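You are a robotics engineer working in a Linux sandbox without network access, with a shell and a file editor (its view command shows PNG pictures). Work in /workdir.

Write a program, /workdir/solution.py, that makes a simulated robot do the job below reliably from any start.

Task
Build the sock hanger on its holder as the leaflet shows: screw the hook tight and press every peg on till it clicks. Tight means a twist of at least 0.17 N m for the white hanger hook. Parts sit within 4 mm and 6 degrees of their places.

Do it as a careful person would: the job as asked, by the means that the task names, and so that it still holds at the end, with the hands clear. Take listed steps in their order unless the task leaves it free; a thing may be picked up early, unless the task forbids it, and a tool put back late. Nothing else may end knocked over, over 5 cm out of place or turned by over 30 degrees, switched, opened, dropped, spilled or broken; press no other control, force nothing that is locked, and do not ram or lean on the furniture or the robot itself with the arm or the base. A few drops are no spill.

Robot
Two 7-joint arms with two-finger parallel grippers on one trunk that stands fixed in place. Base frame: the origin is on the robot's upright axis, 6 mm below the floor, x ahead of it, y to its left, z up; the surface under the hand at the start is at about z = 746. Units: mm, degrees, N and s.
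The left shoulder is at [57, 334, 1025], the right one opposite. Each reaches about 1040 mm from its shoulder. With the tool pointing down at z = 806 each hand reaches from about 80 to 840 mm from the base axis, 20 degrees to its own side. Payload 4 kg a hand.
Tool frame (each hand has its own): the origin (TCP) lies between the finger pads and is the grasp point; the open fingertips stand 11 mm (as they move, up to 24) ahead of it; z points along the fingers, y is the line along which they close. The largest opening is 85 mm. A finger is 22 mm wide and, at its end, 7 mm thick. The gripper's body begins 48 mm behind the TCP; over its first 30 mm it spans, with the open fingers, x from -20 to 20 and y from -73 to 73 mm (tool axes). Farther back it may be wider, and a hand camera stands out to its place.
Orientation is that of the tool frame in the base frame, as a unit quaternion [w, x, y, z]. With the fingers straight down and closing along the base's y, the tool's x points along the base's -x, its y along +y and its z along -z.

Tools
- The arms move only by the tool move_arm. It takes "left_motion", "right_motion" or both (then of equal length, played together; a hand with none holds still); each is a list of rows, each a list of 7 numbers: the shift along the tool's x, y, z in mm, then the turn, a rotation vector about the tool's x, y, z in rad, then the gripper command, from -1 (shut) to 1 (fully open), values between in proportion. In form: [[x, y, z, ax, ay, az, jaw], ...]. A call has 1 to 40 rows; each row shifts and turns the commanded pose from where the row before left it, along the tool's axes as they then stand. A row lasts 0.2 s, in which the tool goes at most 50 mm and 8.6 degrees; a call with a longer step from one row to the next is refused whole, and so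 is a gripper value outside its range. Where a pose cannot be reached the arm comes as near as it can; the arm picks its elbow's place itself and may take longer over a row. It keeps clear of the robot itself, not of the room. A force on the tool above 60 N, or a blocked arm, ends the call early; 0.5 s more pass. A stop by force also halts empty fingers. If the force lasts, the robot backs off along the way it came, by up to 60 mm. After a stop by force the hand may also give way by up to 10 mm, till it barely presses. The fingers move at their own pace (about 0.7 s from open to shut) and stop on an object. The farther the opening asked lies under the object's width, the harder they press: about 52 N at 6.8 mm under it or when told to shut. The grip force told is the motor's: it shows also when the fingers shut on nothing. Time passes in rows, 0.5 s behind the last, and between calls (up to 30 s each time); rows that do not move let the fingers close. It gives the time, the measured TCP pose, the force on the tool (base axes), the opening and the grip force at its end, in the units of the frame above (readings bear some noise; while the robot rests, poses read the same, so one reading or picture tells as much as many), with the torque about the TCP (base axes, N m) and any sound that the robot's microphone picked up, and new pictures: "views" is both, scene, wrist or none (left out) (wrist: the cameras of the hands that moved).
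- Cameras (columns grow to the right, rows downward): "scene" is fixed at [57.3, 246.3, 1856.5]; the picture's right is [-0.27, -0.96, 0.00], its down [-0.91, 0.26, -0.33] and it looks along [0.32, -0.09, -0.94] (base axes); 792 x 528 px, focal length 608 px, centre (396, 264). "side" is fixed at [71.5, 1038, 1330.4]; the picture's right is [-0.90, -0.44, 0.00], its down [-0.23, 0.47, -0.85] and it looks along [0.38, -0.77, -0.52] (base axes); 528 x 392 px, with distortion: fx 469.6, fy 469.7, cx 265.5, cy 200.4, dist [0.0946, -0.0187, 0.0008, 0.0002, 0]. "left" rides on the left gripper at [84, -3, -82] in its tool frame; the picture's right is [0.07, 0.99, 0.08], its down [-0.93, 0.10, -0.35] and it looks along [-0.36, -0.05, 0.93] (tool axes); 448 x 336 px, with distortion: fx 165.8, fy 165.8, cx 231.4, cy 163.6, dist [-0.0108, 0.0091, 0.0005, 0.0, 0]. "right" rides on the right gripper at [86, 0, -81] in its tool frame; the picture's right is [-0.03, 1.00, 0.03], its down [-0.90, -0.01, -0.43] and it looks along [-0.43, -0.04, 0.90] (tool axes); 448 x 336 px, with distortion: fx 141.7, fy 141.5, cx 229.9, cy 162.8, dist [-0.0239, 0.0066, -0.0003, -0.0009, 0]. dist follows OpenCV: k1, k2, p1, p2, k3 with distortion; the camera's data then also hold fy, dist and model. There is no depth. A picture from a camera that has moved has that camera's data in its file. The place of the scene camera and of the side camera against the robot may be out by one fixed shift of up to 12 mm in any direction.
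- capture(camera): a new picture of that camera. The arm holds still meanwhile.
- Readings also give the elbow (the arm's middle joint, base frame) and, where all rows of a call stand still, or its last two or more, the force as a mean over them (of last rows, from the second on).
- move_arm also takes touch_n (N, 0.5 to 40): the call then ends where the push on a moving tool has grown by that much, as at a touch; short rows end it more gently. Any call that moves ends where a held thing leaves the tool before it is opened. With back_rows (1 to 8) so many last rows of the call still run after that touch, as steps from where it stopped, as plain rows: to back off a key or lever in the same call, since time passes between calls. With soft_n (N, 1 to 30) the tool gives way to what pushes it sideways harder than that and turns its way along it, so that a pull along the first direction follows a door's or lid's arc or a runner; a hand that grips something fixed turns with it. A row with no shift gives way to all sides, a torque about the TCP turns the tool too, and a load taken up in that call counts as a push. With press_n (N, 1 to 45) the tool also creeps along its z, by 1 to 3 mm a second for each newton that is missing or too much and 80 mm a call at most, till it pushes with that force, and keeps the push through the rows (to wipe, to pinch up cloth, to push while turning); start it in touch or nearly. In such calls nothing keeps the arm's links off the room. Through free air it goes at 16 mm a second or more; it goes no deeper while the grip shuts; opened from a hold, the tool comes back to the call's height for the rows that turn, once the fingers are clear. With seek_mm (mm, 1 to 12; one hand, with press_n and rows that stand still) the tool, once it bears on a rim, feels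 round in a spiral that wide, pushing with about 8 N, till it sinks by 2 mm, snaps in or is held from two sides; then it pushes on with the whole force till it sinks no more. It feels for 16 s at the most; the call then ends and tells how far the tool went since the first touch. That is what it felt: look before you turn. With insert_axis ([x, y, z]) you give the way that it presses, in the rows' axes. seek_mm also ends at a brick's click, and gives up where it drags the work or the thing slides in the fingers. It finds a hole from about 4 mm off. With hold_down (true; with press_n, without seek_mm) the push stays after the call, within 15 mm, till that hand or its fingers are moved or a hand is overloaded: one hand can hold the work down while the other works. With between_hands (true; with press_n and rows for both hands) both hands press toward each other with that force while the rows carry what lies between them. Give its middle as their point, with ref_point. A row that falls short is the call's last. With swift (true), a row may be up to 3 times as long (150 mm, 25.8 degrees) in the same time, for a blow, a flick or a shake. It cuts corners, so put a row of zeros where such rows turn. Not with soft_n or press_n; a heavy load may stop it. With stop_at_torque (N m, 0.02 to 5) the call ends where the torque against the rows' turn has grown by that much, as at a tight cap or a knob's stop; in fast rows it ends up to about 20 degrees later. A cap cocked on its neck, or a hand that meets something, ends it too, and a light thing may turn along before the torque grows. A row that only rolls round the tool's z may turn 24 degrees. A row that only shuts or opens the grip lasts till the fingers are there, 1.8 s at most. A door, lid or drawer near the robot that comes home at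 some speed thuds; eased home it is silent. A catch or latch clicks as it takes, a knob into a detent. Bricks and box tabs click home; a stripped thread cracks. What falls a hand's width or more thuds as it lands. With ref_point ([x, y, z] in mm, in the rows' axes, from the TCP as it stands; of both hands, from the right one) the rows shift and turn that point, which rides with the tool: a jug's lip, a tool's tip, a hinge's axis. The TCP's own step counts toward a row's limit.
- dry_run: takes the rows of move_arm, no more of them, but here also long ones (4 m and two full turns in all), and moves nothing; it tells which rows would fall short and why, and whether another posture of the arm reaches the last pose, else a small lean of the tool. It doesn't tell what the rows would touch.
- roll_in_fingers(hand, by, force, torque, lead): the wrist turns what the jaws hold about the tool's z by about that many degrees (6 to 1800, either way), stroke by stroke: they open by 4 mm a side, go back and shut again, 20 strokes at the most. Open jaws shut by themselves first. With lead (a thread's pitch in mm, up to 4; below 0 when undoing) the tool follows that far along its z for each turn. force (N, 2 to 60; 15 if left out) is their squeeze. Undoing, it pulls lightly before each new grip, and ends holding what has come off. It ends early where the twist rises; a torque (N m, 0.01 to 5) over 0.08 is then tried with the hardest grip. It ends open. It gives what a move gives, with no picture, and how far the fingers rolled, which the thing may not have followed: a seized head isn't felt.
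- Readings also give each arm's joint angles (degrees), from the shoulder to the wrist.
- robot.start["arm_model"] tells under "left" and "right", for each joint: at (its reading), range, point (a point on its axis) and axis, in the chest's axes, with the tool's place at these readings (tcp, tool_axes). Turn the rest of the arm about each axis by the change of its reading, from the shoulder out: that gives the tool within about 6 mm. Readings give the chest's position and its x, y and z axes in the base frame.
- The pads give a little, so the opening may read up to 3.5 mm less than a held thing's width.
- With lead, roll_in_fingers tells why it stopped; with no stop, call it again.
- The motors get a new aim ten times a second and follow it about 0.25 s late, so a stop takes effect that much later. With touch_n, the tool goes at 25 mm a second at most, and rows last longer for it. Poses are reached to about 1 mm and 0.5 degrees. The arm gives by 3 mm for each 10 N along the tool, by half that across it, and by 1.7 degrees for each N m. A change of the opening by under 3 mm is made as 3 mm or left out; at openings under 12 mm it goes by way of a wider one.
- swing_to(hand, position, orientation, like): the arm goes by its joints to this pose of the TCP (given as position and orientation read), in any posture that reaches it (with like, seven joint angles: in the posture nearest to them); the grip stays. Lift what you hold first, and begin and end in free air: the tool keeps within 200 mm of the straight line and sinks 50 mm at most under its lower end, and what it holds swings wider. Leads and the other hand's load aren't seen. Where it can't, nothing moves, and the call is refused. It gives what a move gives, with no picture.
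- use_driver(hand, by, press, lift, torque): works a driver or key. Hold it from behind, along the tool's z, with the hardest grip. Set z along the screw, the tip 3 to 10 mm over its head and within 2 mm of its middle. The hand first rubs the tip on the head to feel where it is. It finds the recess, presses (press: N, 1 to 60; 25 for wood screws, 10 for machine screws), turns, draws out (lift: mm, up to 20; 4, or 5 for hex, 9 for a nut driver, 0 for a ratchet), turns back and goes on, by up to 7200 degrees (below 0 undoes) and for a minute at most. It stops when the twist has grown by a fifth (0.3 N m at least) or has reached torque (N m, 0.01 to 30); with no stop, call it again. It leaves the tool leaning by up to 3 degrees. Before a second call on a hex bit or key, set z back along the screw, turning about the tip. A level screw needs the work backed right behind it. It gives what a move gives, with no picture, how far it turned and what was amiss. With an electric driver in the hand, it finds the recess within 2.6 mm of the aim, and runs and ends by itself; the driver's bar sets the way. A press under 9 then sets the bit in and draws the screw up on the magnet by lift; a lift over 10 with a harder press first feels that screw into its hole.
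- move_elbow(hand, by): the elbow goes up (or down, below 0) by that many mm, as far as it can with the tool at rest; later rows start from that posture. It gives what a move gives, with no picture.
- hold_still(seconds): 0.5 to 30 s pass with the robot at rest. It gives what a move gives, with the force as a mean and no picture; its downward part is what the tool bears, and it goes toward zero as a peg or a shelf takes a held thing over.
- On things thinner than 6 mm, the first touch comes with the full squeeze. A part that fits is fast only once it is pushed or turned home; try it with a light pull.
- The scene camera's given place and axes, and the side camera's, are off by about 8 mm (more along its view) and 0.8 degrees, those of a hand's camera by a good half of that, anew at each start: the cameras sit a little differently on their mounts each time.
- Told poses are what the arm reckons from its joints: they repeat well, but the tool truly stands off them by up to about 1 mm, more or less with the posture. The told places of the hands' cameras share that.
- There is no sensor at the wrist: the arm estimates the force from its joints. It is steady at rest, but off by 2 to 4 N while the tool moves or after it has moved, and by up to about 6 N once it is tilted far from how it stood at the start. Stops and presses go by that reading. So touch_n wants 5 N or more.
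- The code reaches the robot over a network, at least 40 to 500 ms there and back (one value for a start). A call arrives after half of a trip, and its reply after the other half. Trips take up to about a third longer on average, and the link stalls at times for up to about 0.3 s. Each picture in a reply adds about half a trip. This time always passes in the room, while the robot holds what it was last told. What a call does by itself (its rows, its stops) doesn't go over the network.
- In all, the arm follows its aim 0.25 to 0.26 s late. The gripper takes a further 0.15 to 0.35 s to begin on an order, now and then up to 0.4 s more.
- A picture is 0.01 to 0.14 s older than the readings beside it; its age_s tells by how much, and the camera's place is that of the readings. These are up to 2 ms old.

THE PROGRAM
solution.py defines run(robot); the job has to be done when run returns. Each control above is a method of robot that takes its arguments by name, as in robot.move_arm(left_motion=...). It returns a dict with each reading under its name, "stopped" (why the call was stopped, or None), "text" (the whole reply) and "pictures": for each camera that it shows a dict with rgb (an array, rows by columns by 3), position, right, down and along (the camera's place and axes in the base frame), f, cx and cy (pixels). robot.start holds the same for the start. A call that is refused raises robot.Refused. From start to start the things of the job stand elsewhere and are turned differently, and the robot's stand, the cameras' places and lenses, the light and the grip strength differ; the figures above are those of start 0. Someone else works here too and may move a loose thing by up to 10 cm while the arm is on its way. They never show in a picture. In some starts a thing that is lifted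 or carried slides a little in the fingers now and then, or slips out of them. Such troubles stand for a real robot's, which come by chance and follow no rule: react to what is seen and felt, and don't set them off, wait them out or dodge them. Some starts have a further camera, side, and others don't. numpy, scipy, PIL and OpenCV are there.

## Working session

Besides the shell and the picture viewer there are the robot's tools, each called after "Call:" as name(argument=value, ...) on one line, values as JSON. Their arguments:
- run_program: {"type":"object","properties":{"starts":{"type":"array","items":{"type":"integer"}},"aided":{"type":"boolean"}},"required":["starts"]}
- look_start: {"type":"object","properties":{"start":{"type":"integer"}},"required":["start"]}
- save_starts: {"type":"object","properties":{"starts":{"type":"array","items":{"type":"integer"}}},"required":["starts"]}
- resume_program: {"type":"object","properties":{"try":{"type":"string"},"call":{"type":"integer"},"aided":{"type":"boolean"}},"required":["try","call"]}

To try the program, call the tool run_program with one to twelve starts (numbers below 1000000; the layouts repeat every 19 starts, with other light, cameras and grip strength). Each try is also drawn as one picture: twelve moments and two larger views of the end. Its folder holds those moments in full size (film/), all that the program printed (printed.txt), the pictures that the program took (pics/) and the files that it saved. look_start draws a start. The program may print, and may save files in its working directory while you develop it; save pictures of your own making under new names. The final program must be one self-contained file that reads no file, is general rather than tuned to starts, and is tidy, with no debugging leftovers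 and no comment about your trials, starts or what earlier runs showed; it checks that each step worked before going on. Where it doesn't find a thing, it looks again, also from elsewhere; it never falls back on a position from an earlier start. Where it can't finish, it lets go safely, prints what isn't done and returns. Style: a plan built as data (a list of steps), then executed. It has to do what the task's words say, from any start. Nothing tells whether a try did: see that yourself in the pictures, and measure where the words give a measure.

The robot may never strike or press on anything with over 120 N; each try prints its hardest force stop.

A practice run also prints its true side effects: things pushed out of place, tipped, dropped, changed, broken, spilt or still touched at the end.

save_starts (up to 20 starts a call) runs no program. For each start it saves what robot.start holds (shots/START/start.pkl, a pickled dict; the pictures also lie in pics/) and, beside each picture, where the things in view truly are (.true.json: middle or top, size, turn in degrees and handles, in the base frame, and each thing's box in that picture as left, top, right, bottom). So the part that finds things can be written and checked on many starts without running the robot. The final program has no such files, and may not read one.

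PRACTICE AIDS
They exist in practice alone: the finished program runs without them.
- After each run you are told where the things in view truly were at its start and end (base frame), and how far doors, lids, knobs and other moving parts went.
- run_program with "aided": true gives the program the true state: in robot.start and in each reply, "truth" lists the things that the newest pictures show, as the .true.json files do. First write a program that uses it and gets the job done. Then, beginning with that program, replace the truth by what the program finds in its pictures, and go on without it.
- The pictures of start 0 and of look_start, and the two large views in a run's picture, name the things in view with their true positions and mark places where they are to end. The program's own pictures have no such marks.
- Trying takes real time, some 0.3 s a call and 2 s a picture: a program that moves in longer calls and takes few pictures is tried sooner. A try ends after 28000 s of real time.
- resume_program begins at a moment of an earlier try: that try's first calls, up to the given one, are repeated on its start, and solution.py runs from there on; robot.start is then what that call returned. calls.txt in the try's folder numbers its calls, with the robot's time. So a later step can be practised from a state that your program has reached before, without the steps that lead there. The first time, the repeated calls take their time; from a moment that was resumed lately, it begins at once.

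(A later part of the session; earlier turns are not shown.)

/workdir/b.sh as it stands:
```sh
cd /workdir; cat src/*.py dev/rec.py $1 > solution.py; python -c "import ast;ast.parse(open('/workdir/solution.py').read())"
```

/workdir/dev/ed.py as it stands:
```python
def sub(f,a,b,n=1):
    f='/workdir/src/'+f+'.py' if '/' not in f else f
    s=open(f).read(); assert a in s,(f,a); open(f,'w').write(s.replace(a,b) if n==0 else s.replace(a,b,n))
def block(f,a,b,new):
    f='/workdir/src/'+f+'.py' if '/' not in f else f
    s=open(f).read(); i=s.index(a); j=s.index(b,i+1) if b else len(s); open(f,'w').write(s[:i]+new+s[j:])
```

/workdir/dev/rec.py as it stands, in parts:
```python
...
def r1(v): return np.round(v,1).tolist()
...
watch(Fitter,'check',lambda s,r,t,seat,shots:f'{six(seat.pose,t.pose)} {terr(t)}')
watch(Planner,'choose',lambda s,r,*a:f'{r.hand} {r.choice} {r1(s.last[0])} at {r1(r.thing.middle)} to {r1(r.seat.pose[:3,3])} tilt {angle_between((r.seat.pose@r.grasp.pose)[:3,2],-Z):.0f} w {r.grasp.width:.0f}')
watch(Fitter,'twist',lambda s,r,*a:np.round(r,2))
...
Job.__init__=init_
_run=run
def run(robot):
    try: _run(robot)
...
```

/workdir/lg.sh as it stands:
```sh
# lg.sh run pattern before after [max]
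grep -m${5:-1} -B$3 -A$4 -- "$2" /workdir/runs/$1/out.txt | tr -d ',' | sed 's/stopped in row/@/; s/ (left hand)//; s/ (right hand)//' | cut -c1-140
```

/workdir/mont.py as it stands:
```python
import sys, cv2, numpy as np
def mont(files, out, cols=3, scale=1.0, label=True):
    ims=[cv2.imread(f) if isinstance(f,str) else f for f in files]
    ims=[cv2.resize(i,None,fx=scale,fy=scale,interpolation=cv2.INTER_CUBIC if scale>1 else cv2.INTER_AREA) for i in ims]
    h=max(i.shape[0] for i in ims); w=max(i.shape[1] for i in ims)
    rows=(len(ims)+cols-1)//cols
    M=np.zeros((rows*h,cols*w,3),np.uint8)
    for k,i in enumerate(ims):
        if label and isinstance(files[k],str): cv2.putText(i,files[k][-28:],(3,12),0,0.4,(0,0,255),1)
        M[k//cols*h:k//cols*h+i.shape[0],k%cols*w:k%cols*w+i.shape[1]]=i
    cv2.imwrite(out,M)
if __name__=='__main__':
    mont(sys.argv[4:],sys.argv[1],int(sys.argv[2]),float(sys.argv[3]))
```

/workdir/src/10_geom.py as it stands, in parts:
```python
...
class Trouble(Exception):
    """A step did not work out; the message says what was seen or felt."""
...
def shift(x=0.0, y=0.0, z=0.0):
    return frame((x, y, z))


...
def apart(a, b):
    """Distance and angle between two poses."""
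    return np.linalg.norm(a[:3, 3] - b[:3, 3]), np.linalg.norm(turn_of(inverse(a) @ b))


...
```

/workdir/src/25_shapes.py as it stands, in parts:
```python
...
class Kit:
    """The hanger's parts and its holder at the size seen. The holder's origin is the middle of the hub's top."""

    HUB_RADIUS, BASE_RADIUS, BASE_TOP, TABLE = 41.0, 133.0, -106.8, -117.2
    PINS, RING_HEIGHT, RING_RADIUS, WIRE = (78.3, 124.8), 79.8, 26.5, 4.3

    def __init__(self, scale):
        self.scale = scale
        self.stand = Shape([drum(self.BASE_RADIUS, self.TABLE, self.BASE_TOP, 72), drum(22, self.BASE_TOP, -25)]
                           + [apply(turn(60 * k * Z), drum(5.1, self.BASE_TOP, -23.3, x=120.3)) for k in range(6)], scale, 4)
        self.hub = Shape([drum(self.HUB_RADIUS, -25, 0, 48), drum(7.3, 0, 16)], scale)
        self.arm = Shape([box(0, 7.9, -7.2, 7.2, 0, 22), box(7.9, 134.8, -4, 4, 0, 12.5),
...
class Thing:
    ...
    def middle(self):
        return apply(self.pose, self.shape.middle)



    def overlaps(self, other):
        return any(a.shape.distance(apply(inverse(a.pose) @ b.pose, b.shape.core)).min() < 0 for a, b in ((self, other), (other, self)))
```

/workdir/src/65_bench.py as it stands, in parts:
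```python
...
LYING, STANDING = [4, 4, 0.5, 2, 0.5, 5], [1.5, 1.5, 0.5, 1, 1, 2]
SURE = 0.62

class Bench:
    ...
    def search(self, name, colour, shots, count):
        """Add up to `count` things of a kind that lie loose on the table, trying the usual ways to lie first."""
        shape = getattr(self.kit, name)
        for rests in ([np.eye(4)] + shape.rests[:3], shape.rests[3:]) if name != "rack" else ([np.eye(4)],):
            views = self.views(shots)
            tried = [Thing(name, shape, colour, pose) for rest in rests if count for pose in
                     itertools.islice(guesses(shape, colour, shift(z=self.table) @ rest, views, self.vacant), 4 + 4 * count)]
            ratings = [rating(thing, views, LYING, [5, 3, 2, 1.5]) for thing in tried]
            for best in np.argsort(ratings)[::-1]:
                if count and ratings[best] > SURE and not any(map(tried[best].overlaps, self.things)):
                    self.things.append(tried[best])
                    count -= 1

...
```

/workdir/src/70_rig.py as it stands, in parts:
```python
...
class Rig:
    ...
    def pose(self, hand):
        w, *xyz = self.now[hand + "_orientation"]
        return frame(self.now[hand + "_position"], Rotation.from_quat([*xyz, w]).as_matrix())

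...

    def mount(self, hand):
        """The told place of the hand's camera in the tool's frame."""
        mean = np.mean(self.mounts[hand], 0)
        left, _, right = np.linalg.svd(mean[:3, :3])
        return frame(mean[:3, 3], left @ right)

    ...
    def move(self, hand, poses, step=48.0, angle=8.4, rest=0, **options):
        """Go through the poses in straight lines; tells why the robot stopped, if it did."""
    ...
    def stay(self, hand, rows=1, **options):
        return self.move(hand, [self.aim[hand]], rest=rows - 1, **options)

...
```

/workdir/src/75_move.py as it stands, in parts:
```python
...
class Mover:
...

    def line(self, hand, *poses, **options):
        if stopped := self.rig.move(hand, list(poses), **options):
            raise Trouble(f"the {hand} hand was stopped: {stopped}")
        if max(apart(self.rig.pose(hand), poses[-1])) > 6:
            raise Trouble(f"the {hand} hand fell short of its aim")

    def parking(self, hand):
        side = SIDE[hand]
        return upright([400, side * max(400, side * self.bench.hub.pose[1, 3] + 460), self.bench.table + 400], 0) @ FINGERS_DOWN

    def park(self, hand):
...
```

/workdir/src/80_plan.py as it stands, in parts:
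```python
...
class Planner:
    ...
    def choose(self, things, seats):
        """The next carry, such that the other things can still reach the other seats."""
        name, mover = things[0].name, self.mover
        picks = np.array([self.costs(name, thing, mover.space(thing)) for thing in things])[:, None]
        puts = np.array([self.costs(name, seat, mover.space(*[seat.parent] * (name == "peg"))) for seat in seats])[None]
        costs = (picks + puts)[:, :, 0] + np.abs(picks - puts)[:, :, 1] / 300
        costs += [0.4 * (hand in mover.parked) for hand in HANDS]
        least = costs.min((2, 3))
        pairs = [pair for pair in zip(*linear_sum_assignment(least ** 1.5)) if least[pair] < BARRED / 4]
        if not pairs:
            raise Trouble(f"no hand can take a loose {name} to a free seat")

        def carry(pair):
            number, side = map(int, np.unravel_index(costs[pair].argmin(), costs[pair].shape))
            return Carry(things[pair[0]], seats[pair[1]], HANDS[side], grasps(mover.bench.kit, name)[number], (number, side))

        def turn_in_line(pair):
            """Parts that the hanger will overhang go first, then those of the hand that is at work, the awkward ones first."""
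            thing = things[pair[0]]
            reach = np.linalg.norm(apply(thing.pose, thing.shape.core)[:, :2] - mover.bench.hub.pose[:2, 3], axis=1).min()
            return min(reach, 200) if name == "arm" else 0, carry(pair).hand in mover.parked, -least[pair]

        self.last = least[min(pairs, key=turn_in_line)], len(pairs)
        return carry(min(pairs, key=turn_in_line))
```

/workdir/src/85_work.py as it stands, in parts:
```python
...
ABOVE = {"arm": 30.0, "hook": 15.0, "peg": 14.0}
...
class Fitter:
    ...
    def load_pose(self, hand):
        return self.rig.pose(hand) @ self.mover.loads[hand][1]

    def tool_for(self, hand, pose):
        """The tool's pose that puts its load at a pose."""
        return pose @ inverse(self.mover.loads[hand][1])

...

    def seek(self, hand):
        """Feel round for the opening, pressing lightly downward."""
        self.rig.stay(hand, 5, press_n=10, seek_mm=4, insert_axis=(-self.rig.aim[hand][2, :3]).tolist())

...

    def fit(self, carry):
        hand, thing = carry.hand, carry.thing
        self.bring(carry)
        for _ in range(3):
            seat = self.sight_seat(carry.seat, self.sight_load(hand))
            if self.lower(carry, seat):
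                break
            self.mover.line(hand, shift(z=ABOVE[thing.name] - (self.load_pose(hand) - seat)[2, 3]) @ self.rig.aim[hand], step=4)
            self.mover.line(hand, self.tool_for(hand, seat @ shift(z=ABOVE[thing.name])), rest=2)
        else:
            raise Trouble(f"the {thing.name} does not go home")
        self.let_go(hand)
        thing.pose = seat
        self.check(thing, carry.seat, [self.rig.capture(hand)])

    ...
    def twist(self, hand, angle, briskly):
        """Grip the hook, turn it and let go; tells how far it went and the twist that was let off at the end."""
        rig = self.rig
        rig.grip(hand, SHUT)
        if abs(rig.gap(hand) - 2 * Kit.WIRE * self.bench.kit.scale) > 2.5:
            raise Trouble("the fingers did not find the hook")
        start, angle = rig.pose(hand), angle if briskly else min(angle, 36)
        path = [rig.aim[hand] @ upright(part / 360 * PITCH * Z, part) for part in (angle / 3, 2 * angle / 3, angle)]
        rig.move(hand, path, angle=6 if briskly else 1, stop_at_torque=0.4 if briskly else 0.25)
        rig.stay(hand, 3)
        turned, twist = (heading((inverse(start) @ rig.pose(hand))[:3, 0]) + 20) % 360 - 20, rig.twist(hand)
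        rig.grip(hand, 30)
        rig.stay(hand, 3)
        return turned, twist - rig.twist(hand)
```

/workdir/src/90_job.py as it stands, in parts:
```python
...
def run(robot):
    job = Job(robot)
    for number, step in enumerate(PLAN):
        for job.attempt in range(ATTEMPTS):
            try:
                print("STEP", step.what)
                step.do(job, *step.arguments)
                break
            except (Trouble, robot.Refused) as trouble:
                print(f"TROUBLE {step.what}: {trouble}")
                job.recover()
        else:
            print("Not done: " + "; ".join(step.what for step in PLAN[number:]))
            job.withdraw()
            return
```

```bash
cd /workdir && cat tmp/j2.py tmp/k2.py dev/vis.py dev/lay.py sl.py
```

```text
exec(open('dev/vis.py').read())
from lay import start
for s,L in pickle.load(open(f'tmp/lay{sys.argv[1]}.pkl','rb')).items():
    if len(sys.argv)>2 and str(s) not in sys.argv[2:]: continue
    r=_R(); r.start=start(s); rig=Rig(r)
    find_leaflet=lambda *a:(Thing('leaflet',Shape(L['card'][0],1,10),'white',L['card'][1]),None)
    b=Bench(L['hub'],L['sc'],[]); k=b.kit
    b.things+=[Thing('arm',k.arm,'teal',p) for p in L['arms']]+[Thing('peg',k.peg,'pink',p) for p in L['pegs']]+[Thing('hook',k.hook,'plastic',p) for p in [L['hook']] if p is not None]
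    m=Mover(rig,b); P=Planner(m); t0=time.time(); o=[]
    def do(name,seats,things):
        while seats and things:
            try: c=P.choose(things,seats)
            except Trouble: o.append(f'FAIL{len(things)}'); break
            o.append(f'{c.hand[0]}{P.last[0]:.1f}'); c.thing.pose=c.seat.pose; c.thing.seat=c.seat; things.remove(c.thing); seats.remove(c.seat); m.parked={OTHER[c.hand]}
        o.append('|')
    do('arm',[Seat(b.hub,k.arm_seat(i)) for i in range(6)],b.named('arm'))
    for a in b.named('arm'): b.things.remove(a)
    b.things+=[Thing('arm',k.arm,'teal',b.hub.pose@k.arm_seat(i)) for i in range(6)]
    do('hook',[Seat(b.hub,upright((0,0,8.5),y)) for y in range(0,360,20)],b.named('hook'))
    pegs=b.named('peg')
    for pin in (0,1):
        use=[Thing('peg',k.peg,'pink',p) for p in (L['pegs'][:6] if pin==0 else L['pegs'][-6:])]
        b.things=[t for t in b.things if t.name!='peg' or t.seat or not any(t.overlaps(u) for u in use)]+use
        do('peg',[Seat(a,k.peg_seat(pin)) for a in b.named('arm')],use)
    print(s,f'{time.time()-t0:.0f}s',*o)
exec(open('dev/vis.py').read())
from lay import truth
_rating=rating; Q={}
def rating(t,*a): Q[t]=_rating(t,*a); return Q[t]
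runs=(RUNS+[r.split('/')[1] for r in sorted(glob.glob('runs/01[5-6]*'))]) if len(sys.argv)<3 else sys.argv[2:]
for run in runs[int(sys.argv[1])::2]:
    if run in RUNS: rig,S,hub,sc=calibrated(run); H=[s for s in S if s.name in HANDS and s.tag!='start']
    else:
        rig,S=shots_of(run); H=[s for s in S if s.tag=='look' and 'things' not in s.rec]; c=[s.rec for s in S if 'things' in s.rec][0]; hub,sc=c['things'][0][2],c['scale']
        for s in H: s.pose=s.told@rig.fix[s.name]
    b=Bench(hub,sc,H); t=time.time(); Q.clear(); b.take_stock(H); h=b.named('hook')
    print(run,f'{time.time()-t:.0f}s',b.missing(),{n:np.round(sorted(Q[t] for t in b.named(n))[:2],2).tolist() for n in('rack','arm','peg','hook')},h and strength_at('plastic',apply(h[0].pose,h[0].shape.core),b.views(H,h[0])).mean().round(2),'false',round(max([q for t,q in Q.items() if t.name=='hook' and not any(map(t.overlaps,h))]+[0]),2))
import sys,pickle,glob,time,json
sys.path[:0]=['/workdir','/workdir/dev']
from mont import mont
for _f in sorted(glob.glob('/workdir/src/*.py')): exec(compile(open(_f).read(),_f,'exec'))
np.set_printoptions(suppress=True,precision=2,linewidth=170)
def pose_of(r,h):
    q=r[h+'_orientation']; return frame(r[h+'_position'],Rotation.from_quat([*q[1:],q[0]]).as_matrix())
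def overlay(shot,uvs,size=560,box=None,pad=12):
    allp=np.vstack([u for u in uvs if len(u)]) if box is None else np.array(box,float)
    allp=np.clip(allp,0,shot.size-1)
    lo=allp.min(0)-pad; hi=allp.max(0)+pad; w=(hi-lo).max(); lo=(lo+hi)/2-w/2; s=size/w
    M=np.array([[s,0,-lo[0]*s],[0,s,-lo[1]*s]])
    m=cv2.warpAffine(np.clip(shot.rgb,0,255).astype(np.uint8)[...,::-1],M,(size,size),flags=cv2.INTER_CUBIC)
    for uv,col in zip(uvs,[(0,0,255),(255,0,0),(0,255,0),(255,0,255)]*9):
        for u in uv: cv2.circle(m,tuple(int(x) for x in np.round((u-lo)*s*4)),4,col,-1,cv2.LINE_AA,2)
    return m
def show(ims,cols=3): mont(ims,'/workdir/tmp/a.png',cols,1.0)
class _R: pass
def records(run):
    f=open((glob.glob(f'/workdir/runs/{run}/log.pks')+glob.glob(f'/workdir/runs/{run}*/log.pks'))[0],'rb'); L=[]
    while True:
        try: L.append(pickle.load(f))
        except EOFError: return L
def shots_of(run,usefix=True):
    L=records(run); r=_R(); r.start=L[0]['read']; rig=Rig(r); S=[]
    for c in L:
        rig.now=c['read']
        if usefix: rig.fix[c['hand']]=c['fix']
        s=rig.shot(c['hand'],c); s.tag=c['tag']; s.rec=c; S.append(s)
    return rig,S
def pic(s,i=''):
    m=np.clip(s.rgb,0,255).astype(np.uint8)[...,::-1].copy(); cv2.putText(m,f'{i} {s.tag}',(3,12),0,0.45,(0,0,255),1); return m
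def calibrated(run):
    rig,S=shots_of(run); cal=pickle.load(open(f'/workdir/runs/{run}/cal.pkl','rb'))
    for s in S:
        if s.name in cal: s.pose=s.told@cal[s.name][2]
    return rig,S,cal['left'][0],(cal['left'][1]+cal['right'][1])/2
def tri(obs):
    A=np.zeros((3,3)); b=np.zeros(3)
    for s,uv in obs:
        d=s.rays(np.array(uv,float)); M=np.eye(3)-np.outer(d,d); A+=M; b+=M@s.pose[:3,3]
    return np.linalg.solve(A,b)
RUNS=[r.split('/')[-2] for r in sorted(glob.glob('/workdir/runs/*/cal.pkl'))]
def best_shots(S,p,n):
    ok=[s for s in S if s.name in HANDS and s.shows(s.project(p),15) and lookup(heights(s,s.robot),s.project(p))==0]
    return sorted(ok,key=lambda s:np.linalg.norm(s.local(p)))[:n]
def around(s,p,r,size,uvs=()):
    u=s.project(p); w=r*s.focal[0]/s.local(p)[2]; return overlay(s,list(uvs),size=size,box=[u-w,u+w],pad=0)
def sub(f,a,b,n=1):
    s=open(f).read(); assert a in s,(f,a); open(f,'w').write(s.replace(a,b) if n==0 else s.replace(a,b,n))
def bench_at(s):
    c=s.rec; b=Bench.__new__(Bench); b.kit=Kit(c['scale']); b.things=[]
    for n,col,p,seat in c['things']:
        sh={'holder':b.kit.stand,'leaflet':Shape([box(0,1,0,1,0,1)])}.get(n) or getattr(b.kit,n); t=Thing(n,sh,col,p); t.seat=seat or None; b.things.append(t)
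    b.stand,b.hub,b.leaflet=b.things[:3]; b.table=b.stand.pose[2,3]+c['scale']*Kit.TABLE; b.load=None
    for h,(i,held) in c['loads'].items():
        b.load=b.things[i]; b.load.pose=(s.tool if h==s.name else pose_of(c['read'],h))@held
    return b
def drawn(s,i='',k=1.0,paint=None):
    m=np.clip(s.rgb,0,255).astype(np.uint8)[...,::-1].copy()
    b=bench_at(s) if 'things' in s.rec else None
    if paint:
        if b: b.views([s])
        m=(np.dstack([s.paint(paint)]*3)*255).astype(np.uint8)
    k*=448/m.shape[1]; m=cv2.resize(m,None,fx=k,fy=k,interpolation=cv2.INTER_CUBIC)
    for t in (b.things[3:] if b else []):
        try: P,N=in_sight(s,*outline(s,t.solids),b.views([s],t)[0][1])
        except Exception: continue
        for u in s.project(P)[::3]: cv2.circle(m,tuple(int(x) for x in (u+.5)*k),0 if k<1.3 else 1,(0,0,255),-1)
    cv2.putText(m,f'{i} {s.tag}',(3,12),0,0.45,(0,0,255),1); return m
import json,glob,pickle,numpy as np,cv2
def truth(s):
    th={}
    for f in glob.glob(f'/workdir/shots/{s}/pics/*.true.json'):
        for t in json.load(open(f))['things']: th[(t['name'],tuple(t['centre']))]=t
    return list(th.values())
def start(s): return pickle.load(open(f'/workdir/shots/{s}/start.pkl','rb'))
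def ortho(c,z,x0=100,x1=1100,y0=-800,y1=900,res=3):
    X,Y=np.meshgrid(np.arange(x1,x0,-res),np.arange(y1,y0,-res),indexing='ij')
    P=np.stack([X,Y,np.full_like(X,z)],-1)-c['position']
    u=P@c['right']/(P@c['along'])*c['f']+c['cx']; v=P@c['down']/(P@c['along'])*c['f']+c['cy']
    return cv2.remap(c['rgb'][...,::-1].copy(),u.astype('f4'),v.astype('f4'),cv2.INTER_LINEAR)
if __name__=='__main__':
    import sys; sys.path.insert(0,'/workdir')
    from mont import mont
    ims=[]
    for s in range(19):
        d=start(s); T=truth(s); z=[t['foot_top_z'][0] for t in T if 'arm' in t['name']][0]
        m=ortho(d['pictures']['scene'],int(z),res=4)
        for y in(334,-334):
            cv2.circle(m,(int((900-y)/4),int((1100-60)/4)),int(715/4),(0,0,255) if y>0 else (0,255,0),1)
        cv2.putText(m,str(s),(3,15),0,0.6,(0,255,255),2)
        ims.append(m)
    mont(ims,'/workdir/tmp/a.png',4,1)
# sl.py cols scale run:idx,a-b,idx/paint ...
exec(open('/workdir/dev/vis.py').read())
ims=[]; k=float(sys.argv[2])
for arg in sys.argv[3:]:
    run,what=arg.split(':'); rig,S=shots_of(run)
    for a in what.split(','):
        a,*pa=a.split('/'); p=a.split('-')
        ims+=[cv2.resize(drawn(S[i],i,k,*pa),(int(448*k),int(336*k))) for i in range(int(p[0]),int(p[-1])+1) if i<len(S)]
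mont(ims,'/workdir/tmp/a.png',int(sys.argv[1]),1.0)
```

```bash
cd /workdir && sh lg.sh 016_start2 "screw the hook" 0 200 | grep -E "twist|STEP|stop_at" | head -60 | cut -c1-120
```

```text
STEP screw the hook tight
  427 move l [432  39 968] err [0.1 0.5 1.3] 0.3 F[1.0 0.1 -0.6] Tz -0.09 gap 8.0 stop_at_torque=0.4 
 > twist [1.9298e+02 4.0000e-02]
  456 move l [432  39 965] err [-0.3 -0.1 1.6] 0.6 F[0.4 -1.1 -0.3] Tz 0.05 gap 8.0 stop_at_torque=0.4 
 > twist [ 1.7938e+02 -1.0000e-02]
  482 move l [432  40 965] err [0.5 -0.4 0.1] 24.6 F[0.3 0.4 1.4] Tz 0.2 gap 8.0 stop_at_torque=0.25 @ 14: the torque gr
 > twist [11.5  -0.02]
  496 move l [433  40 965] err [0.1 -0.2 0.1] 0.1 F[2.2 0.1 -1.1] Tz 0.02 gap 8.0 stop_at_torque=0.25 
 > twist [3.604e+01 1.000e-02]
  512 move l [433  40 965] err [0.1 0.0 0.1] 0.3 F[1.1 0.1 0.1] Tz 0.04 gap 8.0 stop_at_torque=0.25 
 > twist [35.9   0.05]
  527 move l [433  40 965] err [-0.4 -0.2 0.1] 7.1 F[2.4 -0.5 -0.3] Tz 0.17 gap 8.0 stop_at_torque=0.25 @ 32: the torque
 > twist [28.89  0.  ]
  542 move l [433  40 965] err [-0.1 -0.2 -0.0] 0.2 F[0.1 1.4 0.3] Tz 0.02 gap 8.0 stop_at_torque=0.25 
 > twist [ 3.593e+01 -2.000e-02]
  556 move l [433  39 965] err [-0.1 0.2 0.2] 0.2 F[0.1 1.3 -1.0] Tz -0.01 gap 8.0 stop_at_torque=0.25 
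 > twist [32.05  0.07]
  585 move l [432  39 964] err [0.1 0.0 0.2] 0.5 F[1.5 -0.2 0.5] Tz 0.02 gap 8.0 stop_at_torque=0.25 
 > twist [3.555e+01 1.000e-02]
  600 move l [432  39 964] err [0.2 -0.4 -0.0] 0.3 F[-0.1 1.6 0.4] Tz 0.02 gap 8.0 stop_at_torque=0.25 
 > twist [35.57  0.04]
  614 move l [432  39 964] err [0.0 -0.3 0.3] 0.3 F[1.3 0.2 -0.7] Tz 0.09 gap 8.0 stop_at_torque=0.25 
 > twist [35.7   0.05]
  630 move l [432  39 964] err [0.4 -0.1 0.3] 0.5 F[1.2 1.3 -0.5] Tz 0.08 gap 8.0 stop_at_torque=0.25 
 > twist [35.66  0.07]
  644 move l [432  39 964] err [0.0 -0.1 0.1] 0.3 F[1.7 0.5 -0.5] Tz 0.0 gap 8.0 stop_at_torque=0.25 
 > twist [3.566e+01 3.000e-02]
  674 move l [433  39 962] err [-0.5 0.2 0.2] 0.3 F[-0.5 1.2 -0.7] Tz 0.07 gap 8.0 stop_at_torque=0.25 
 > twist [3.571e+01 3.000e-02]
  689 move l [432  39 962] err [-0.1 0.1 0.2] 0.5 F[0.6 -0.2 0.3] Tz -0.12 gap 8.0 stop_at_torque=0.25 
 > twist [ 3.568e+01 -3.000e-02]
  707 move l [432  39 962] err [0.1 0.3 0.1] 0.1 F[0.9 -1.1 -0.5] Tz -0.08 gap 8.0 stop_at_torque=0.25 
 > twist [3.58e+01 1.00e-02]
  718 move l [432  39 962] err [0.0 0.0 0.2] 24.9 F[1.2 0.4 -1.2] Tz 0.18 gap 8.0 stop_at_torque=0.25 @ 13: the torque g
 > twist [11.09  0.02]
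  732 move l [432  39 962] err [-0.0 -0.3 0.1] 0.4 F[0.4 0.4 -0.9] Tz 0.02 gap 8.0 stop_at_torque=0.25 
 > twist [35.71  0.  ]
  746 move l [432  39 962] err [0.1 0.1 0.0] 0.3 F[0.6 1.3 -1.8] Tz 0.08 gap 8.0 stop_at_torque=0.25 
 > twist [27.53  0.07]
  771 move l [433  40 962] err [-0.0 0.2 0.3] 27.0 F[0.1 -0.5 0.7] Tz 0.33 gap 8.0 stop_at_torque=0.25 @ 11: the torque 
 > twist [9.03 0.12]
  780 move l [433  40 962] err [-0.0 -0.1 0.3] 32.8 F[1.2 -0.3 0.6] Tz 0.35 gap 8.0 stop_at_torque=0.25 @ 5: the torque 
 > twist [3.19 0.21]
  788 move l [433  40 962] err [0.1 0.0 0.3] 35.8 F[1.0 -0.2 0.8] Tz 0.4 gap 8.0 stop_at_torque=0.25 @ 3: the torque gre
 > twist [0.25 0.23]
  795 move l [433  40 962] err [0.0 0.0 0.3] 36.1 F[-0.1 -0.3 1.5] Tz 0.4 gap 8.0 stop_at_torque=0.25 @ 3: the torque gr
 > twist [0.   0.27]
  802 move l [433  40 962] err [0.1 0.1 0.3] 36.0 F[-0.1 -1.5 0.3] Tz 0.41 gap 8.0 stop_at_torque=0.25 @ 3: the torque g
 > twist [-0.    0.33]
STEP measure the arms
STEP press on inner peg 1
```

```bash
cd /workdir && cat > tmp/e.py <<'EOF'
import sys; sys.path.insert(0,'/workdir/dev')
from ed import *
sub('70_rig','''    def mount(self, hand):''','''    def push(self, hand):
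        return self.now[hand + "_ft_force"][2]

    def clicked(self):
        return any("snap" in sound or "click" in sound for sound in self.sounds)

    def mount(self, hand):''')
block('75_move','    def line(self','    def parking','''    def line(self, hand, *poses, **options):
        for path in (poses, poses[-1:], poses[-1:]):
            if stopped := self.rig.move(hand, list(path), **options):
                raise Trouble(f"the {hand} hand was stopped: {stopped}")
            if max(apart(self.rig.pose(hand), poses[-1])) < 1.8:
                return
        if max(apart(self.rig.pose(hand), poses[-1])) > 6:
            raise Trouble(f"the {hand} hand fell short of its aim")

''')
block('85_work','    def seek(self','    def fit(self','''    def relax(self, hand, idle):
        """Take the push off, so that the hand does not jump when it lets go."""
        for _ in range(4):
            if (excess := self.rig.push(hand) - idle) > 3.5:
                self.rig.move(hand, [shift(z=excess / 3) @ self.rig.aim[hand]], step=2)

    def lower(self, carry, seat):
        """Let the part down into its seat, feeling for it if need be, and press a peg bit by bit; tells whether it is home."""
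        rig, hand, name = self.rig, carry.hand, carry.thing.name
        idle, entered = rig.push(hand), {"arm": 2, "hook": 4, "peg": 5}[name]

        def rise():
            return (self.load_pose(hand) - seat)[2, 3]

        rig.sounds.clear()
        rig.move(hand, [self.tool_for(hand, seat @ shift(z=z)) for z in (ABOVE[name] - 2, -3)], step=2, touch_n=6)
        if rise() > entered and not rig.clicked():
            rig.stay(hand, 5, press_n=10, seek_mm=4, insert_axis=(-rig.aim[hand][2, :3]).tolist())
        if name == "peg" and rise() < entered:
            overhung = np.linalg.norm((seat - self.bench.hub.pose)[:2, 3]) > Kit.POST_RADIUS * self.bench.kit.scale
            for _ in range(25):
                if rig.clicked() or rig.push(hand) - idle > (24 if overhung else 42) or rise() < -2.5:
                    break
                rig.move(hand, [shift(z=-1.3) @ rig.aim[hand]])
        home = rig.clicked() if name == "peg" else rise() < entered
        self.relax(hand, idle)
        return home

''')
sub('85_work','0.4 if briskly else 0.25','0.4 if briskly else 0.32')
sub('25_shapes','HUB_RADIUS, BASE_RADIUS, BASE_TOP, TABLE = 41.0, 133.0,','HUB_RADIUS, POST_RADIUS, BASE_RADIUS, BASE_TOP, TABLE = 41.0, 120.3, 133.0,')
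sub('25_shapes','x=120.3','x=self.POST_RADIUS')
sub('25_shapes','''self.shape.middle)



''','''self.shape.middle)

''')
sub('65_bench','SURE = 0.62','SURE = {"rack": 0.62, "arm": 0.62, "peg": 0.62, "hook": 0.7}')
sub('65_bench','> SURE and','> SURE[name] and')
sub('90_job','''                print("STEP", step.what)
''','')
sub('90_job','f"TROUBLE {step.what}: {trouble}"','f"Could not {step.what} yet: {trouble}"')
sub('80_plan','''        self.last = least[min(pairs, key=turn_in_line)], len(pairs)
''','')
sub('/workdir/dev/rec.py'," {r1(s.last[0])}","")
sub('/workdir/dev/rec.py',"_run=run\n",'''def _step(s):
    def do(job,*a): print('STEP',s.what,job.attempt,f'cpu {time.process_time():.0f}'); return getattr(Job,s.do.__name__)(job,*a)
    return s._replace(do=do)
PLAN=[_step(s) for s in PLAN]
_run=run
''')
sub('/workdir/dev/rec.py',"'TROU'","'Coul'")
EOF
python tmp/e.py && sh b.sh
```

```text
(no output)
```

Call:
run_program(starts=[20,22,23,25,26,28,29,30], aided=true)

```text
start 20: the program ran to its end; ended at 1367 s after 717 calls; force stops 0; side effects: none; picture: runs/017_start20/film.png
truly, at the start (base frame, mm): teal hanger arm middle [552.0, 155.0, 761.0], turned 10.0 degrees; teal hanger arm middle [485.0, 270.0, 761.0], turned 25.0 degrees; teal hanger arm middle [709.0, 191.0, 761.0], turned -4.0 degrees; teal hanger arm middle [469.0, -156.0, 761.0], turned -52.0 degrees; teal hanger arm middle [434.0, 351.0, 761.0], turned 96.0 degrees; teal hanger arm middle [502.0, 502.0, 761.0], turned 145.0 degrees; white hanger hook middle [703.0, -226.0, 781.0], turned -95.0 degrees; pink sock peg middle [756.0, 352.0, 797.0], turned -97.0 degrees; pink sock peg middle [794.0, 244.0, 797.0], turned -97.0 degrees; pink sock peg middle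 [750.0, 301.0, 797.0], turned -97.0 degrees; pink sock peg middle [536.0, -371.0, 797.0], turned -90.0 degrees; pink sock peg middle [743.0, 250.0, 797.0], turned -97.0 degrees; pink sock peg middle [534.0, -269.0, 797.0], turned -90.0 degrees; yellow sock peg middle [483.0, -270.0, 797.0], turned -89.0 degrees; yellow sock peg middle [807.0, 345.0, 797.0], turned -96.0 degrees; yellow sock peg middle [484.0, -322.0, 797.0], turned -89.0 degrees
truly, at the end (base frame, mm): teal hanger arm middle [686.0, -47.0, 851.0], turned -30.0 degrees; teal hanger arm middle [612.0, 76.0, 851.0], turned 91.0 degrees; teal hanger arm middle [685.0, 36.0, 851.0], turned 31.0 degrees; teal hanger arm middle [615.0, -89.0, 851.0], turned -90.0 degrees; teal hanger arm middle [542.0, 33.0, 851.0], turned 151.0 degrees; teal hanger arm middle [544.0, -49.0, 851.0], turned -149.0 degrees; white hanger hook middle [614.0, -7.0, 916.0], turned 102.0 degrees; pink sock peg middle [535.0, 42.0, 825.0], turned 153.0 degrees; pink sock peg middle [610.0, -100.0, 825.0], turned -91.0 degrees; pink sock peg middle [532.0, -51.0, 825.0], turned -151.0 degrees; pink sock peg middle [697.0, 37.0, 825.0], turned 31.0 degrees; pink sock peg middle [617.0, 87.0, 825.0], turned 95.0 degrees; pink sock peg middle [693.0, -57.0, 825.0], turned -28.0 degrees; yellow sock peg middle [482.0, -271.0, 797.0], turned -88.0 degrees; yellow sock peg middle [496.0, 64.0, 825.0], turned 153.0 degrees; yellow sock peg middle [483.0, -322.0, 797.0], turned -88.0 degrees
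Could not press on outer peg 2 yet: the peg does not go home
Could not press on outer peg 2 yet: the peg or a thing near it is not where it was seen
Could not press on outer peg 2 yet: not found: 1 peg
Not done: press on outer peg 2; press on outer peg 3; press on outer peg 4; press on outer peg 5; press on outer peg 6; take the h

start 22: the program ran to its end; ended at 1836 s after 1055 calls; force stops 0; side effects: none; picture: runs/017_start22/film.png
truly, at the start (base frame, mm): teal hanger arm middle [311.0, 13.0, 749.0], turned -64.0 degrees; teal hanger arm middle [396.0, 347.0, 749.0], turned 71.0 degrees; teal hanger arm middle [262.0, 401.0, 749.0], turned 133.0 degrees; teal hanger arm middle [516.0, 259.0, 749.0], turned -45.0 degrees; teal hanger arm middle [605.0, 331.0, 749.0], turned 97.0 degrees; teal hanger arm middle [555.0, 489.0, 749.0], turned -24.0 degrees; white hanger hook middle [574.0, -42.0, 769.0], turned 83.0 degrees; pink sock peg middle [318.0, 644.0, 784.0], turned -139.0 degrees; pink sock peg middle [313.0, 573.0, 784.0], turned -139.0 degrees; pink sock peg middle [280.0, 611.0, 784.0], turned -139.0 degrees; pink sock peg middle [337.0, -203.0, 784.0], turned -60.0 degrees; pink sock peg middle [243.0, 578.0, 784.0], turned -139.0 degrees; pink sock peg middle [311.0, -160.0, 784.0], turned -60.0 degrees; yellow sock peg middle [351.0, 606.0, 784.0], turned -138.0 degrees; yellow sock peg middle [328.0, -92.0, 784.0], turned -59.0 degrees; yellow sock peg middle [286.0, -117.0, 784.0], turned -59.0 degrees
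truly, at the end (base frame, mm): teal hanger arm middle [400.0, 51.0, 837.0], turned -92.0 degrees; teal hanger arm middle [473.0, 171.0, 837.0], turned 29.0 degrees; teal hanger arm middle [334.0, 174.0, 837.0], turned 149.0 degrees; teal hanger arm middle [471.0, 90.0, 837.0], turned -32.0 degrees; teal hanger arm middle [405.0, 213.0, 837.0], turned 88.0 degrees; teal hanger arm middle [332.0, 92.0, 837.0], turned -151.0 degrees; white hanger hook middle [403.0, 132.0, 900.0], turned -76.0 degrees; pink sock peg middle [327.0, 183.0, 811.0], turned 150.0 degrees; pink sock peg middle [410.0, 223.0, 812.0], turned 89.0 degrees; pink sock peg middle [484.0, 172.0, 811.0], turned 28.0 degrees; pink sock peg middle [320.0, 92.0, 812.0], turned -153.0 degrees; pink sock peg middle [478.0, 80.0, 811.0], turned -32.0 degrees; pink sock peg middle [311.0, -160.0, 784.0], turned -60.0 degrees; yellow sock peg middle [350.0, 606.0, 784.0], turned -138.0 degrees; yellow sock peg middle [328.0, -91.0, 784.0], turned -59.0 degrees; yellow sock peg middle [285.0, -117.0, 784.0], turned -59.0 degrees
Could not find all parts yet: not found: 1 peg
Could not screw the hook tight yet: the hook does not come tight
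Could not press on inner peg 6 yet: the peg or a thing near it is not where it was seen
Could not press on inner peg 6 yet: not found: 1 peg
Could not press on inner peg 6 yet: not found: 1 peg
Not done: press on inner peg 6; press on outer peg 1; press on outer peg 2; press on outer peg 3; press on outer peg 4; press on o

start 23: the program ran to its end; ended at 649 s after 221 calls; force stops 0; side effects: none; picture: runs/017_start23/film.png
truly, at the start (base frame, mm): teal hanger arm middle [400.0, 376.0, 747.0], turned -167.0 degrees; teal hanger arm middle [294.0, 281.0, 747.0], turned -112.0 degrees; teal hanger arm middle [400.0, 474.0, 747.0], turned 9.0 degrees; teal hanger arm middle [519.0, 343.0, 747.0], turned -8.0 degrees; teal hanger arm middle [548.0, 437.0, 747.0], turned 2.0 degrees; teal hanger arm middle [316.0, 610.0, 747.0], turned 83.0 degrees; white hanger hook middle [454.0, 598.0, 769.0], turned 36.0 degrees; yellow sock peg middle [624.0, -120.0, 785.0], turned -98.0 degrees; yellow sock peg middle [382.0, -88.0, 785.0], turned -83.0 degrees; yellow sock peg middle [617.0, -173.0, 785.0], turned -98.0 degrees; yellow sock peg middle [396.0, -194.0, 785.0], turned -83.0 degrees; yellow sock peg middle [342.0, -201.0, 785.0], turned -83.0 degrees; yellow sock peg middle [564.0, -167.0, 785.0], turned -98.0 degrees; pink sock peg middle [577.0, -60.0, 785.0], turned -97.0 degrees; pink sock peg middle [329.0, -95.0, 785.0], turned -82.0 degrees; pink sock peg middle [630.0, -67.0, 785.0], turned -97.0 degrees
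truly, at the end (base frame, mm): teal hanger arm middle [358.0, 205.0, 842.0], turned 152.0 degrees; teal hanger arm middle [431.0, 251.0, 842.0], turned 92.0 degrees; teal hanger arm middle [362.0, 118.0, 842.0], turned -146.0 degrees; teal hanger arm middle [438.0, 78.0, 842.0], turned -87.0 degrees; teal hanger arm middle [510.0, 125.0, 842.0], turned -28.0 degrees; teal hanger arm middle [507.0, 211.0, 842.0], turned 32.0 degrees; white hanger hook middle [441.0, 232.0, 906.0], turned -122.0 degrees; yellow sock peg middle [624.0, -120.0, 785.0], turned -98.0 degrees; yellow sock peg middle [382.0, -88.0, 785.0], turned -83.0 degrees; yellow sock peg middle [617.0, -173.0, 785.0], turned -98.0 degrees; yellow sock peg middle [396.0, -194.0, 785.0], turned -83.0 degrees; yellow sock peg middle [342.0, -201.0, 785.0], turned -83.0 degrees; yellow sock peg middle [564.0, -167.0, 785.0], turned -98.0 degrees; pink sock peg middle [577.0, -60.0, 785.0], turned -97.0 degrees; pink sock peg middle [329.0, -95.0, 785.0], turned -82.0 degrees; pink sock peg middle [630.0, -67.0, 785.0], turned -97.0 degrees
Could not set the hook on the hub yet: the hook does not go home
Could not set the hook on the hub yet: not found: 1 hook
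Could not set the hook on the hub yet: not found: 1 hook
Not done: set the hook on the hub; screw the hook tight; measure the arms; press on inner peg 1; press on inner peg 2; press on in

start 25: the program ran to its end; ended at 358 s after 168 calls; force stops 0; side effects: none; picture: runs/017_start25/film.png
truly, at the start (base frame, mm): teal hanger arm middle [494.0, 195.0, 755.0], turned -34.0 degrees; teal hanger arm middle [345.0, 189.0, 755.0], turned -16.0 degrees; teal hanger arm middle [370.0, 283.0, 755.0], turned -13.0 degrees; teal hanger arm middle [529.0, 434.0, 755.0], turned 83.0 degrees; teal hanger arm middle [640.0, -43.0, 755.0], turned -106.0 degrees; teal hanger arm middle [288.0, 70.0, 755.0], turned 97.0 degrees; white hanger hook middle [414.0, 416.0, 776.0], turned -152.0 degrees; yellow sock peg middle [508.0, -167.0, 792.0], turned -121.0 degrees; yellow sock peg middle [378.0, -244.0, 792.0], turned -88.0 degrees; yellow sock peg middle [328.0, -298.0, 792.0], turned -88.0 degrees; yellow sock peg middle [379.0, -296.0, 792.0], turned -88.0 degrees; yellow sock peg middle [452.0, -254.0, 792.0], turned -121.0 degrees; yellow sock peg middle [381.0, -348.0, 792.0], turned -88.0 degrees; pink sock peg middle [496.0, -283.0, 792.0], turned -123.0 degrees; pink sock peg middle [552.0, -195.0, 792.0], turned -123.0 degrees; pink sock peg middle [480.0, -211.0, 792.0], turned -123.0 degrees
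truly, at the end (base frame, mm): teal hanger arm middle [436.0, -77.0, 847.0], turned -89.0 degrees; teal hanger arm middle [508.0, -35.0, 847.0], turned -30.0 degrees; teal hanger arm middle [507.0, 50.0, 847.0], turned 31.0 degrees; teal hanger arm middle [434.0, 91.0, 847.0], turned 91.0 degrees; teal hanger arm middle [363.0, -36.0, 847.0], turned -149.0 degrees; teal hanger arm middle [363.0, 49.0, 847.0], turned 150.0 degrees; white hanger hook middle [414.0, 416.0, 776.0], turned -152.0 degrees; yellow sock peg middle [508.0, -167.0, 792.0], turned -121.0 degrees; yellow sock peg middle [378.0, -244.0, 792.0], turned -88.0 degrees; yellow sock peg middle [328.0, -298.0, 792.0], turned -88.0 degrees; yellow sock peg middle [379.0, -296.0, 792.0], turned -88.0 degrees; yellow sock peg middle [452.0, -254.0, 792.0], turned -121.0 degrees; yellow sock peg middle [381.0, -348.0, 792.0], turned -88.0 degrees; pink sock peg middle [496.0, -283.0, 792.0], turned -123.0 degrees; pink sock peg middle [552.0, -195.0, 792.0], turned -123.0 degrees; pink sock peg middle [480.0, -211.0, 792.0], turned -123.0 degrees
Could not set the hook on the hub yet: it found no way there; nothing moved
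Could not set the hook on the hub yet: it found no way there; nothing moved
Could not set the hook on the hub yet: it found no way there; nothing moved
Not done: set the hook on the hub; screw the hook tight; measure the arms; press on inner peg 1; press on inner peg 2; press on in

start 26: the program ran to its end; ended at 290 s after 129 calls; force stops 0; side effects: none; picture: runs/017_start26/film.png
truly, at the start (base frame, mm): teal hanger arm middle [312.0, 390.0, 750.0], turned -171.0 degrees; teal hanger arm middle [257.0, 66.0, 750.0], turned -128.0 degrees; teal hanger arm middle [306.0, 330.0, 750.0], turned -8.0 degrees; teal hanger arm middle [579.0, -57.0, 750.0], turned -62.0 degrees; teal hanger arm middle [544.0, 183.0, 750.0], turned 156.0 degrees; teal hanger arm middle [483.0, 387.0, 750.0], turned 111.0 degrees; white hanger hook middle [358.0, 223.0, 771.0], turned -14.0 degrees; pink sock peg middle [365.0, -275.0, 786.0], turned -94.0 degrees; pink sock peg middle [492.0, -243.0, 786.0], turned -105.0 degrees; pink sock peg middle [370.0, -174.0, 786.0], turned -94.0 degrees; pink sock peg middle [554.0, -207.0, 786.0], turned -105.0 degrees; pink sock peg middle [541.0, -256.0, 786.0], turned -102.0 degrees; pink sock peg middle [319.0, -172.0, 786.0], turned -94.0 degrees; yellow sock peg middle [367.0, -225.0, 786.0], turned -93.0 degrees; yellow sock peg middle [567.0, -158.0, 786.0], turned -103.0 degrees; yellow sock peg middle [317.0, -222.0, 786.0], turned -93.0 degrees
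truly, at the end (base frame, mm): teal hanger arm middle [346.0, 73.0, 840.0], turned 148.0 degrees; teal hanger arm middle [344.0, -9.0, 840.0], turned -151.0 degrees; teal hanger arm middle [414.0, -52.0, 840.0], turned -91.0 degrees; teal hanger arm middle [579.0, -57.0, 750.0], turned -62.0 degrees; teal hanger arm middle [418.0, 111.0, 840.0], turned 88.0 degrees; teal hanger arm middle [487.0, 69.0, 840.0], turned 28.0 degrees; white hanger hook middle [358.0, 223.0, 771.0], turned -14.0 degrees; pink sock peg middle [365.0, -275.0, 786.0], turned -94.0 degrees; pink sock peg middle [492.0, -243.0, 786.0], turned -105.0 degrees; pink sock peg middle [370.0, -174.0, 786.0], turned -94.0 degrees; pink sock peg middle [554.0, -207.0, 786.0], turned -105.0 degrees; pink sock peg middle [541.0, -256.0, 786.0], turned -102.0 degrees; pink sock peg middle [319.0, -172.0, 786.0], turned -94.0 degrees; yellow sock peg middle [367.0, -225.0, 786.0], turned -93.0 degrees; yellow sock peg middle [567.0, -158.0, 786.0], turned -103.0 degrees; yellow sock peg middle [317.0, -222.0, 786.0], turned -93.0 degrees
Could not fit arm 6 yet: no hand can take a loose arm to a free seat
Could not fit arm 6 yet: no hand can take a loose arm to a free seat
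Could not fit arm 6 yet: no hand can take a loose arm to a free seat
Not done: fit arm 6; set the hook on the hub; screw the hook tight; measure the arms; press on inner peg 1; press on inner peg 2;

start 28: the program ran to its end; ended at 1269 s after 643 calls; force stops 0; side effects: none; picture: runs/017_start28/film.png
truly, at the start (base frame, mm): teal hanger arm middle [387.0, 174.0, 746.0], turned -9.0 degrees; teal hanger arm middle [408.0, 397.0, 746.0], turned 152.0 degrees; teal hanger arm middle [249.0, 352.0, 746.0], turned 103.0 degrees; teal hanger arm middle [286.0, 98.0, 746.0], turned 175.0 degrees; teal hanger arm middle [559.0, -44.0, 746.0], turned -93.0 degrees; teal hanger arm middle [551.0, 134.0, 746.0], turned -115.0 degrees; white hanger hook middle [362.0, 270.0, 768.0], turned -14.0 degrees; pink sock peg middle [562.0, -231.0, 784.0], turned -128.0 degrees; pink sock peg middle [360.0, -373.0, 784.0], turned -58.0 degrees; pink sock peg middle [302.0, -283.0, 784.0], turned -58.0 degrees; pink sock peg middle [331.0, -328.0, 784.0], turned -58.0 degrees; pink sock peg middle [286.0, -357.0, 784.0], turned -58.0 degrees; pink sock peg middle [314.0, -402.0, 784.0], turned -58.0 degrees; yellow sock peg middle [257.0, -311.0, 784.0], turned -58.0 degrees; yellow sock peg middle [530.0, -273.0, 784.0], turned -128.0 degrees; yellow sock peg middle [497.0, -316.0, 784.0], turned -128.0 degrees
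truly, at the end (base frame, mm): teal hanger arm middle [480.0, -94.0, 841.0], turned -32.0 degrees; teal hanger arm middle [483.0, -8.0, 841.0], turned 28.0 degrees; teal hanger arm middle [408.0, 38.0, 841.0], turned 89.0 degrees; teal hanger arm middle [333.0, -4.0, 841.0], turned 148.0 degrees; teal hanger arm middle [406.0, -135.0, 841.0], turned -91.0 degrees; teal hanger arm middle [331.0, -89.0, 841.0], turned -152.0 degrees; white hanger hook middle [407.0, -49.0, 908.0], turned -67.0 degrees; pink sock peg middle [400.0, -146.0, 814.0], turned -92.0 degrees; pink sock peg middle [414.0, 49.0, 814.0], turned 89.0 degrees; pink sock peg middle [326.0, 6.0, 814.0], turned 148.0 degrees; pink sock peg middle [319.0, -90.0, 814.0], turned -155.0 degrees; pink sock peg middle [495.0, -7.0, 814.0], turned 30.0 degrees; pink sock peg middle [486.0, -104.0, 814.0], turned -33.0 degrees; yellow sock peg middle [257.0, -312.0, 784.0], turned -58.0 degrees; yellow sock peg middle [529.0, -273.0, 784.0], turned -128.0 degrees; yellow sock peg middle [496.0, -315.0, 784.0], turned -128.0 degrees
Could not press on outer peg 2 yet: the peg does not go home
Could not press on outer peg 2 yet: not found: 1 peg
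Could not press on outer peg 2 yet: not found: 1 peg
Not done: press on outer peg 2; press on outer peg 3; press on outer peg 4; press on outer peg 5; press on outer peg 6; take the h

start 29: the program ran to its end; ended at 221 s after 100 calls; force stops 0; side effects: none; picture: runs/017_start29/film.png
truly, at the start (base frame, mm): teal hanger arm middle [358.0, 122.0, 756.0], turned 68.0 degrees; teal hanger arm middle [370.0, 249.0, 756.0], turned 3.0 degrees; teal hanger arm middle [414.0, 313.0, 756.0], turned 0.0 degrees; teal hanger arm middle [493.0, 158.0, 756.0], turned -3.0 degrees; teal hanger arm middle [546.0, 242.0, 756.0], turned -5.0 degrees; teal hanger arm middle [370.0, 381.0, 756.0], turned 10.0 degrees; white hanger hook middle [515.0, 441.0, 777.0], turned 69.0 degrees; pink sock peg middle [382.0, -239.0, 792.0], turned -101.0 degrees; pink sock peg middle [581.0, -188.0, 792.0], turned -76.0 degrees; pink sock peg middle [422.0, -301.0, 792.0], turned -101.0 degrees; pink sock peg middle [594.0, -239.0, 792.0], turned -76.0 degrees; pink sock peg middle [531.0, -201.0, 792.0], turned -76.0 degrees; pink sock peg middle [607.0, -290.0, 792.0], turned -76.0 degrees; yellow sock peg middle [393.0, -188.0, 792.0], turned -102.0 degrees; yellow sock peg middle [444.0, -199.0, 792.0], turned -102.0 degrees; yellow sock peg middle [433.0, -250.0, 792.0], turned -102.0 degrees
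truly, at the end (base frame, mm): teal hanger arm middle [358.0, 122.0, 756.0], turned 68.0 degrees; teal hanger arm middle [370.0, 249.0, 756.0], turned 3.0 degrees; teal hanger arm middle [414.0, 313.0, 756.0], turned 0.0 degrees; teal hanger arm middle [493.0, 158.0, 756.0], turned -3.0 degrees; teal hanger arm middle [546.0, 242.0, 756.0], turned -5.0 degrees; teal hanger arm middle [370.0, 381.0, 756.0], turned 10.0 degrees; white hanger hook middle [515.0, 441.0, 777.0], turned 69.0 degrees; pink sock peg middle [382.0, -239.0, 792.0], turned -101.0 degrees; pink sock peg middle [581.0, -188.0, 792.0], turned -76.0 degrees; pink sock peg middle [422.0, -301.0, 792.0], turned -101.0 degrees; pink sock peg middle [594.0, -239.0, 792.0], turned -76.0 degrees; pink sock peg middle [531.0, -201.0, 792.0], turned -76.0 degrees; pink sock peg middle [607.0, -290.0, 792.0], turned -76.0 degrees; yellow sock peg middle [393.0, -188.0, 792.0], turned -102.0 degrees; yellow sock peg middle [444.0, -199.0, 792.0], turned -102.0 degrees; yellow sock peg middle [433.0, -250.0, 792.0], turned -102.0 degrees
Could not find all parts yet: not found: 1 arm
Could not find all parts yet: not found: 1 arm
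Could not find all parts yet: not found: 1 arm
Not done: find all parts; fit arm 1; fit arm 2; fit arm 3; fit arm 4; fit arm 5; fit arm 6; set the hook on the hub; screw the hoo

start 30: the program ran to its end; ended at 1245 s after 501 calls; force stops 0; side effects: none; picture: runs/017_start30/film.png
truly, at the start (base frame, mm): teal hanger arm middle [411.0, 274.0, 750.0], turned -60.0 degrees; teal hanger arm middle [440.0, 455.0, 750.0], turned 45.0 degrees; teal hanger arm middle [501.0, 350.0, 750.0], turned -12.0 degrees; teal hanger arm middle [639.0, 268.0, 750.0], turned -104.0 degrees; teal hanger arm middle [746.0, 416.0, 750.0], turned -60.0 degrees; teal hanger arm middle [560.0, 248.0, 750.0], turned -70.0 degrees; white hanger hook middle [537.0, 424.0, 794.0], turned -52.0 degrees; pink sock peg middle [366.0, -123.0, 787.0], turned -102.0 degrees; pink sock peg middle [394.0, -238.0, 787.0], turned -103.0 degrees; pink sock peg middle [495.0, -307.0, 787.0], turned -122.0 degrees; pink sock peg middle [417.0, -135.0, 787.0], turned -103.0 degrees; pink sock peg middle [451.0, -279.0, 787.0], turned -122.0 degrees; pink sock peg middle [523.0, -263.0, 787.0], turned -122.0 degrees; yellow sock peg middle [507.0, -190.0, 787.0], turned -123.0 degrees; yellow sock peg middle [479.0, -235.0, 787.0], turned -123.0 degrees; yellow sock peg middle [354.0, -175.0, 787.0], turned -103.0 degrees
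truly, at the end (base frame, mm): teal hanger arm middle [521.0, -23.0, 843.0], turned -98.0 degrees; teal hanger arm middle [612.0, 93.0, 843.0], turned 22.0 degrees; teal hanger arm middle [600.0, 9.0, 843.0], turned -38.0 degrees; teal hanger arm middle [545.0, 145.0, 843.0], turned 82.0 degrees; teal hanger arm middle [466.0, 114.0, 843.0], turned 141.0 degrees; teal hanger arm middle [454.0, 29.0, 843.0], turned -158.0 degrees; white hanger hook middle [533.0, 61.0, 910.0], turned 79.0 degrees; pink sock peg middle [624.0, 93.0, 816.0], turned 22.0 degrees; pink sock peg middle [551.0, 156.0, 816.0], turned 82.0 degrees; pink sock peg middle [460.0, 125.0, 816.0], turned 142.0 degrees; pink sock peg middle [442.0, 30.0, 816.0], turned -159.0 degrees; pink sock peg middle [606.0, -2.0, 816.0], turned -37.0 degrees; pink sock peg middle [515.0, -33.0, 816.0], turned -97.0 degrees; yellow sock peg middle [400.0, 13.0, 816.0], turned -159.0 degrees; yellow sock peg middle [509.0, -78.0, 816.0], turned -97.0 degrees; yellow sock peg middle [666.0, 110.0, 816.0], turned 22.0 degrees
```

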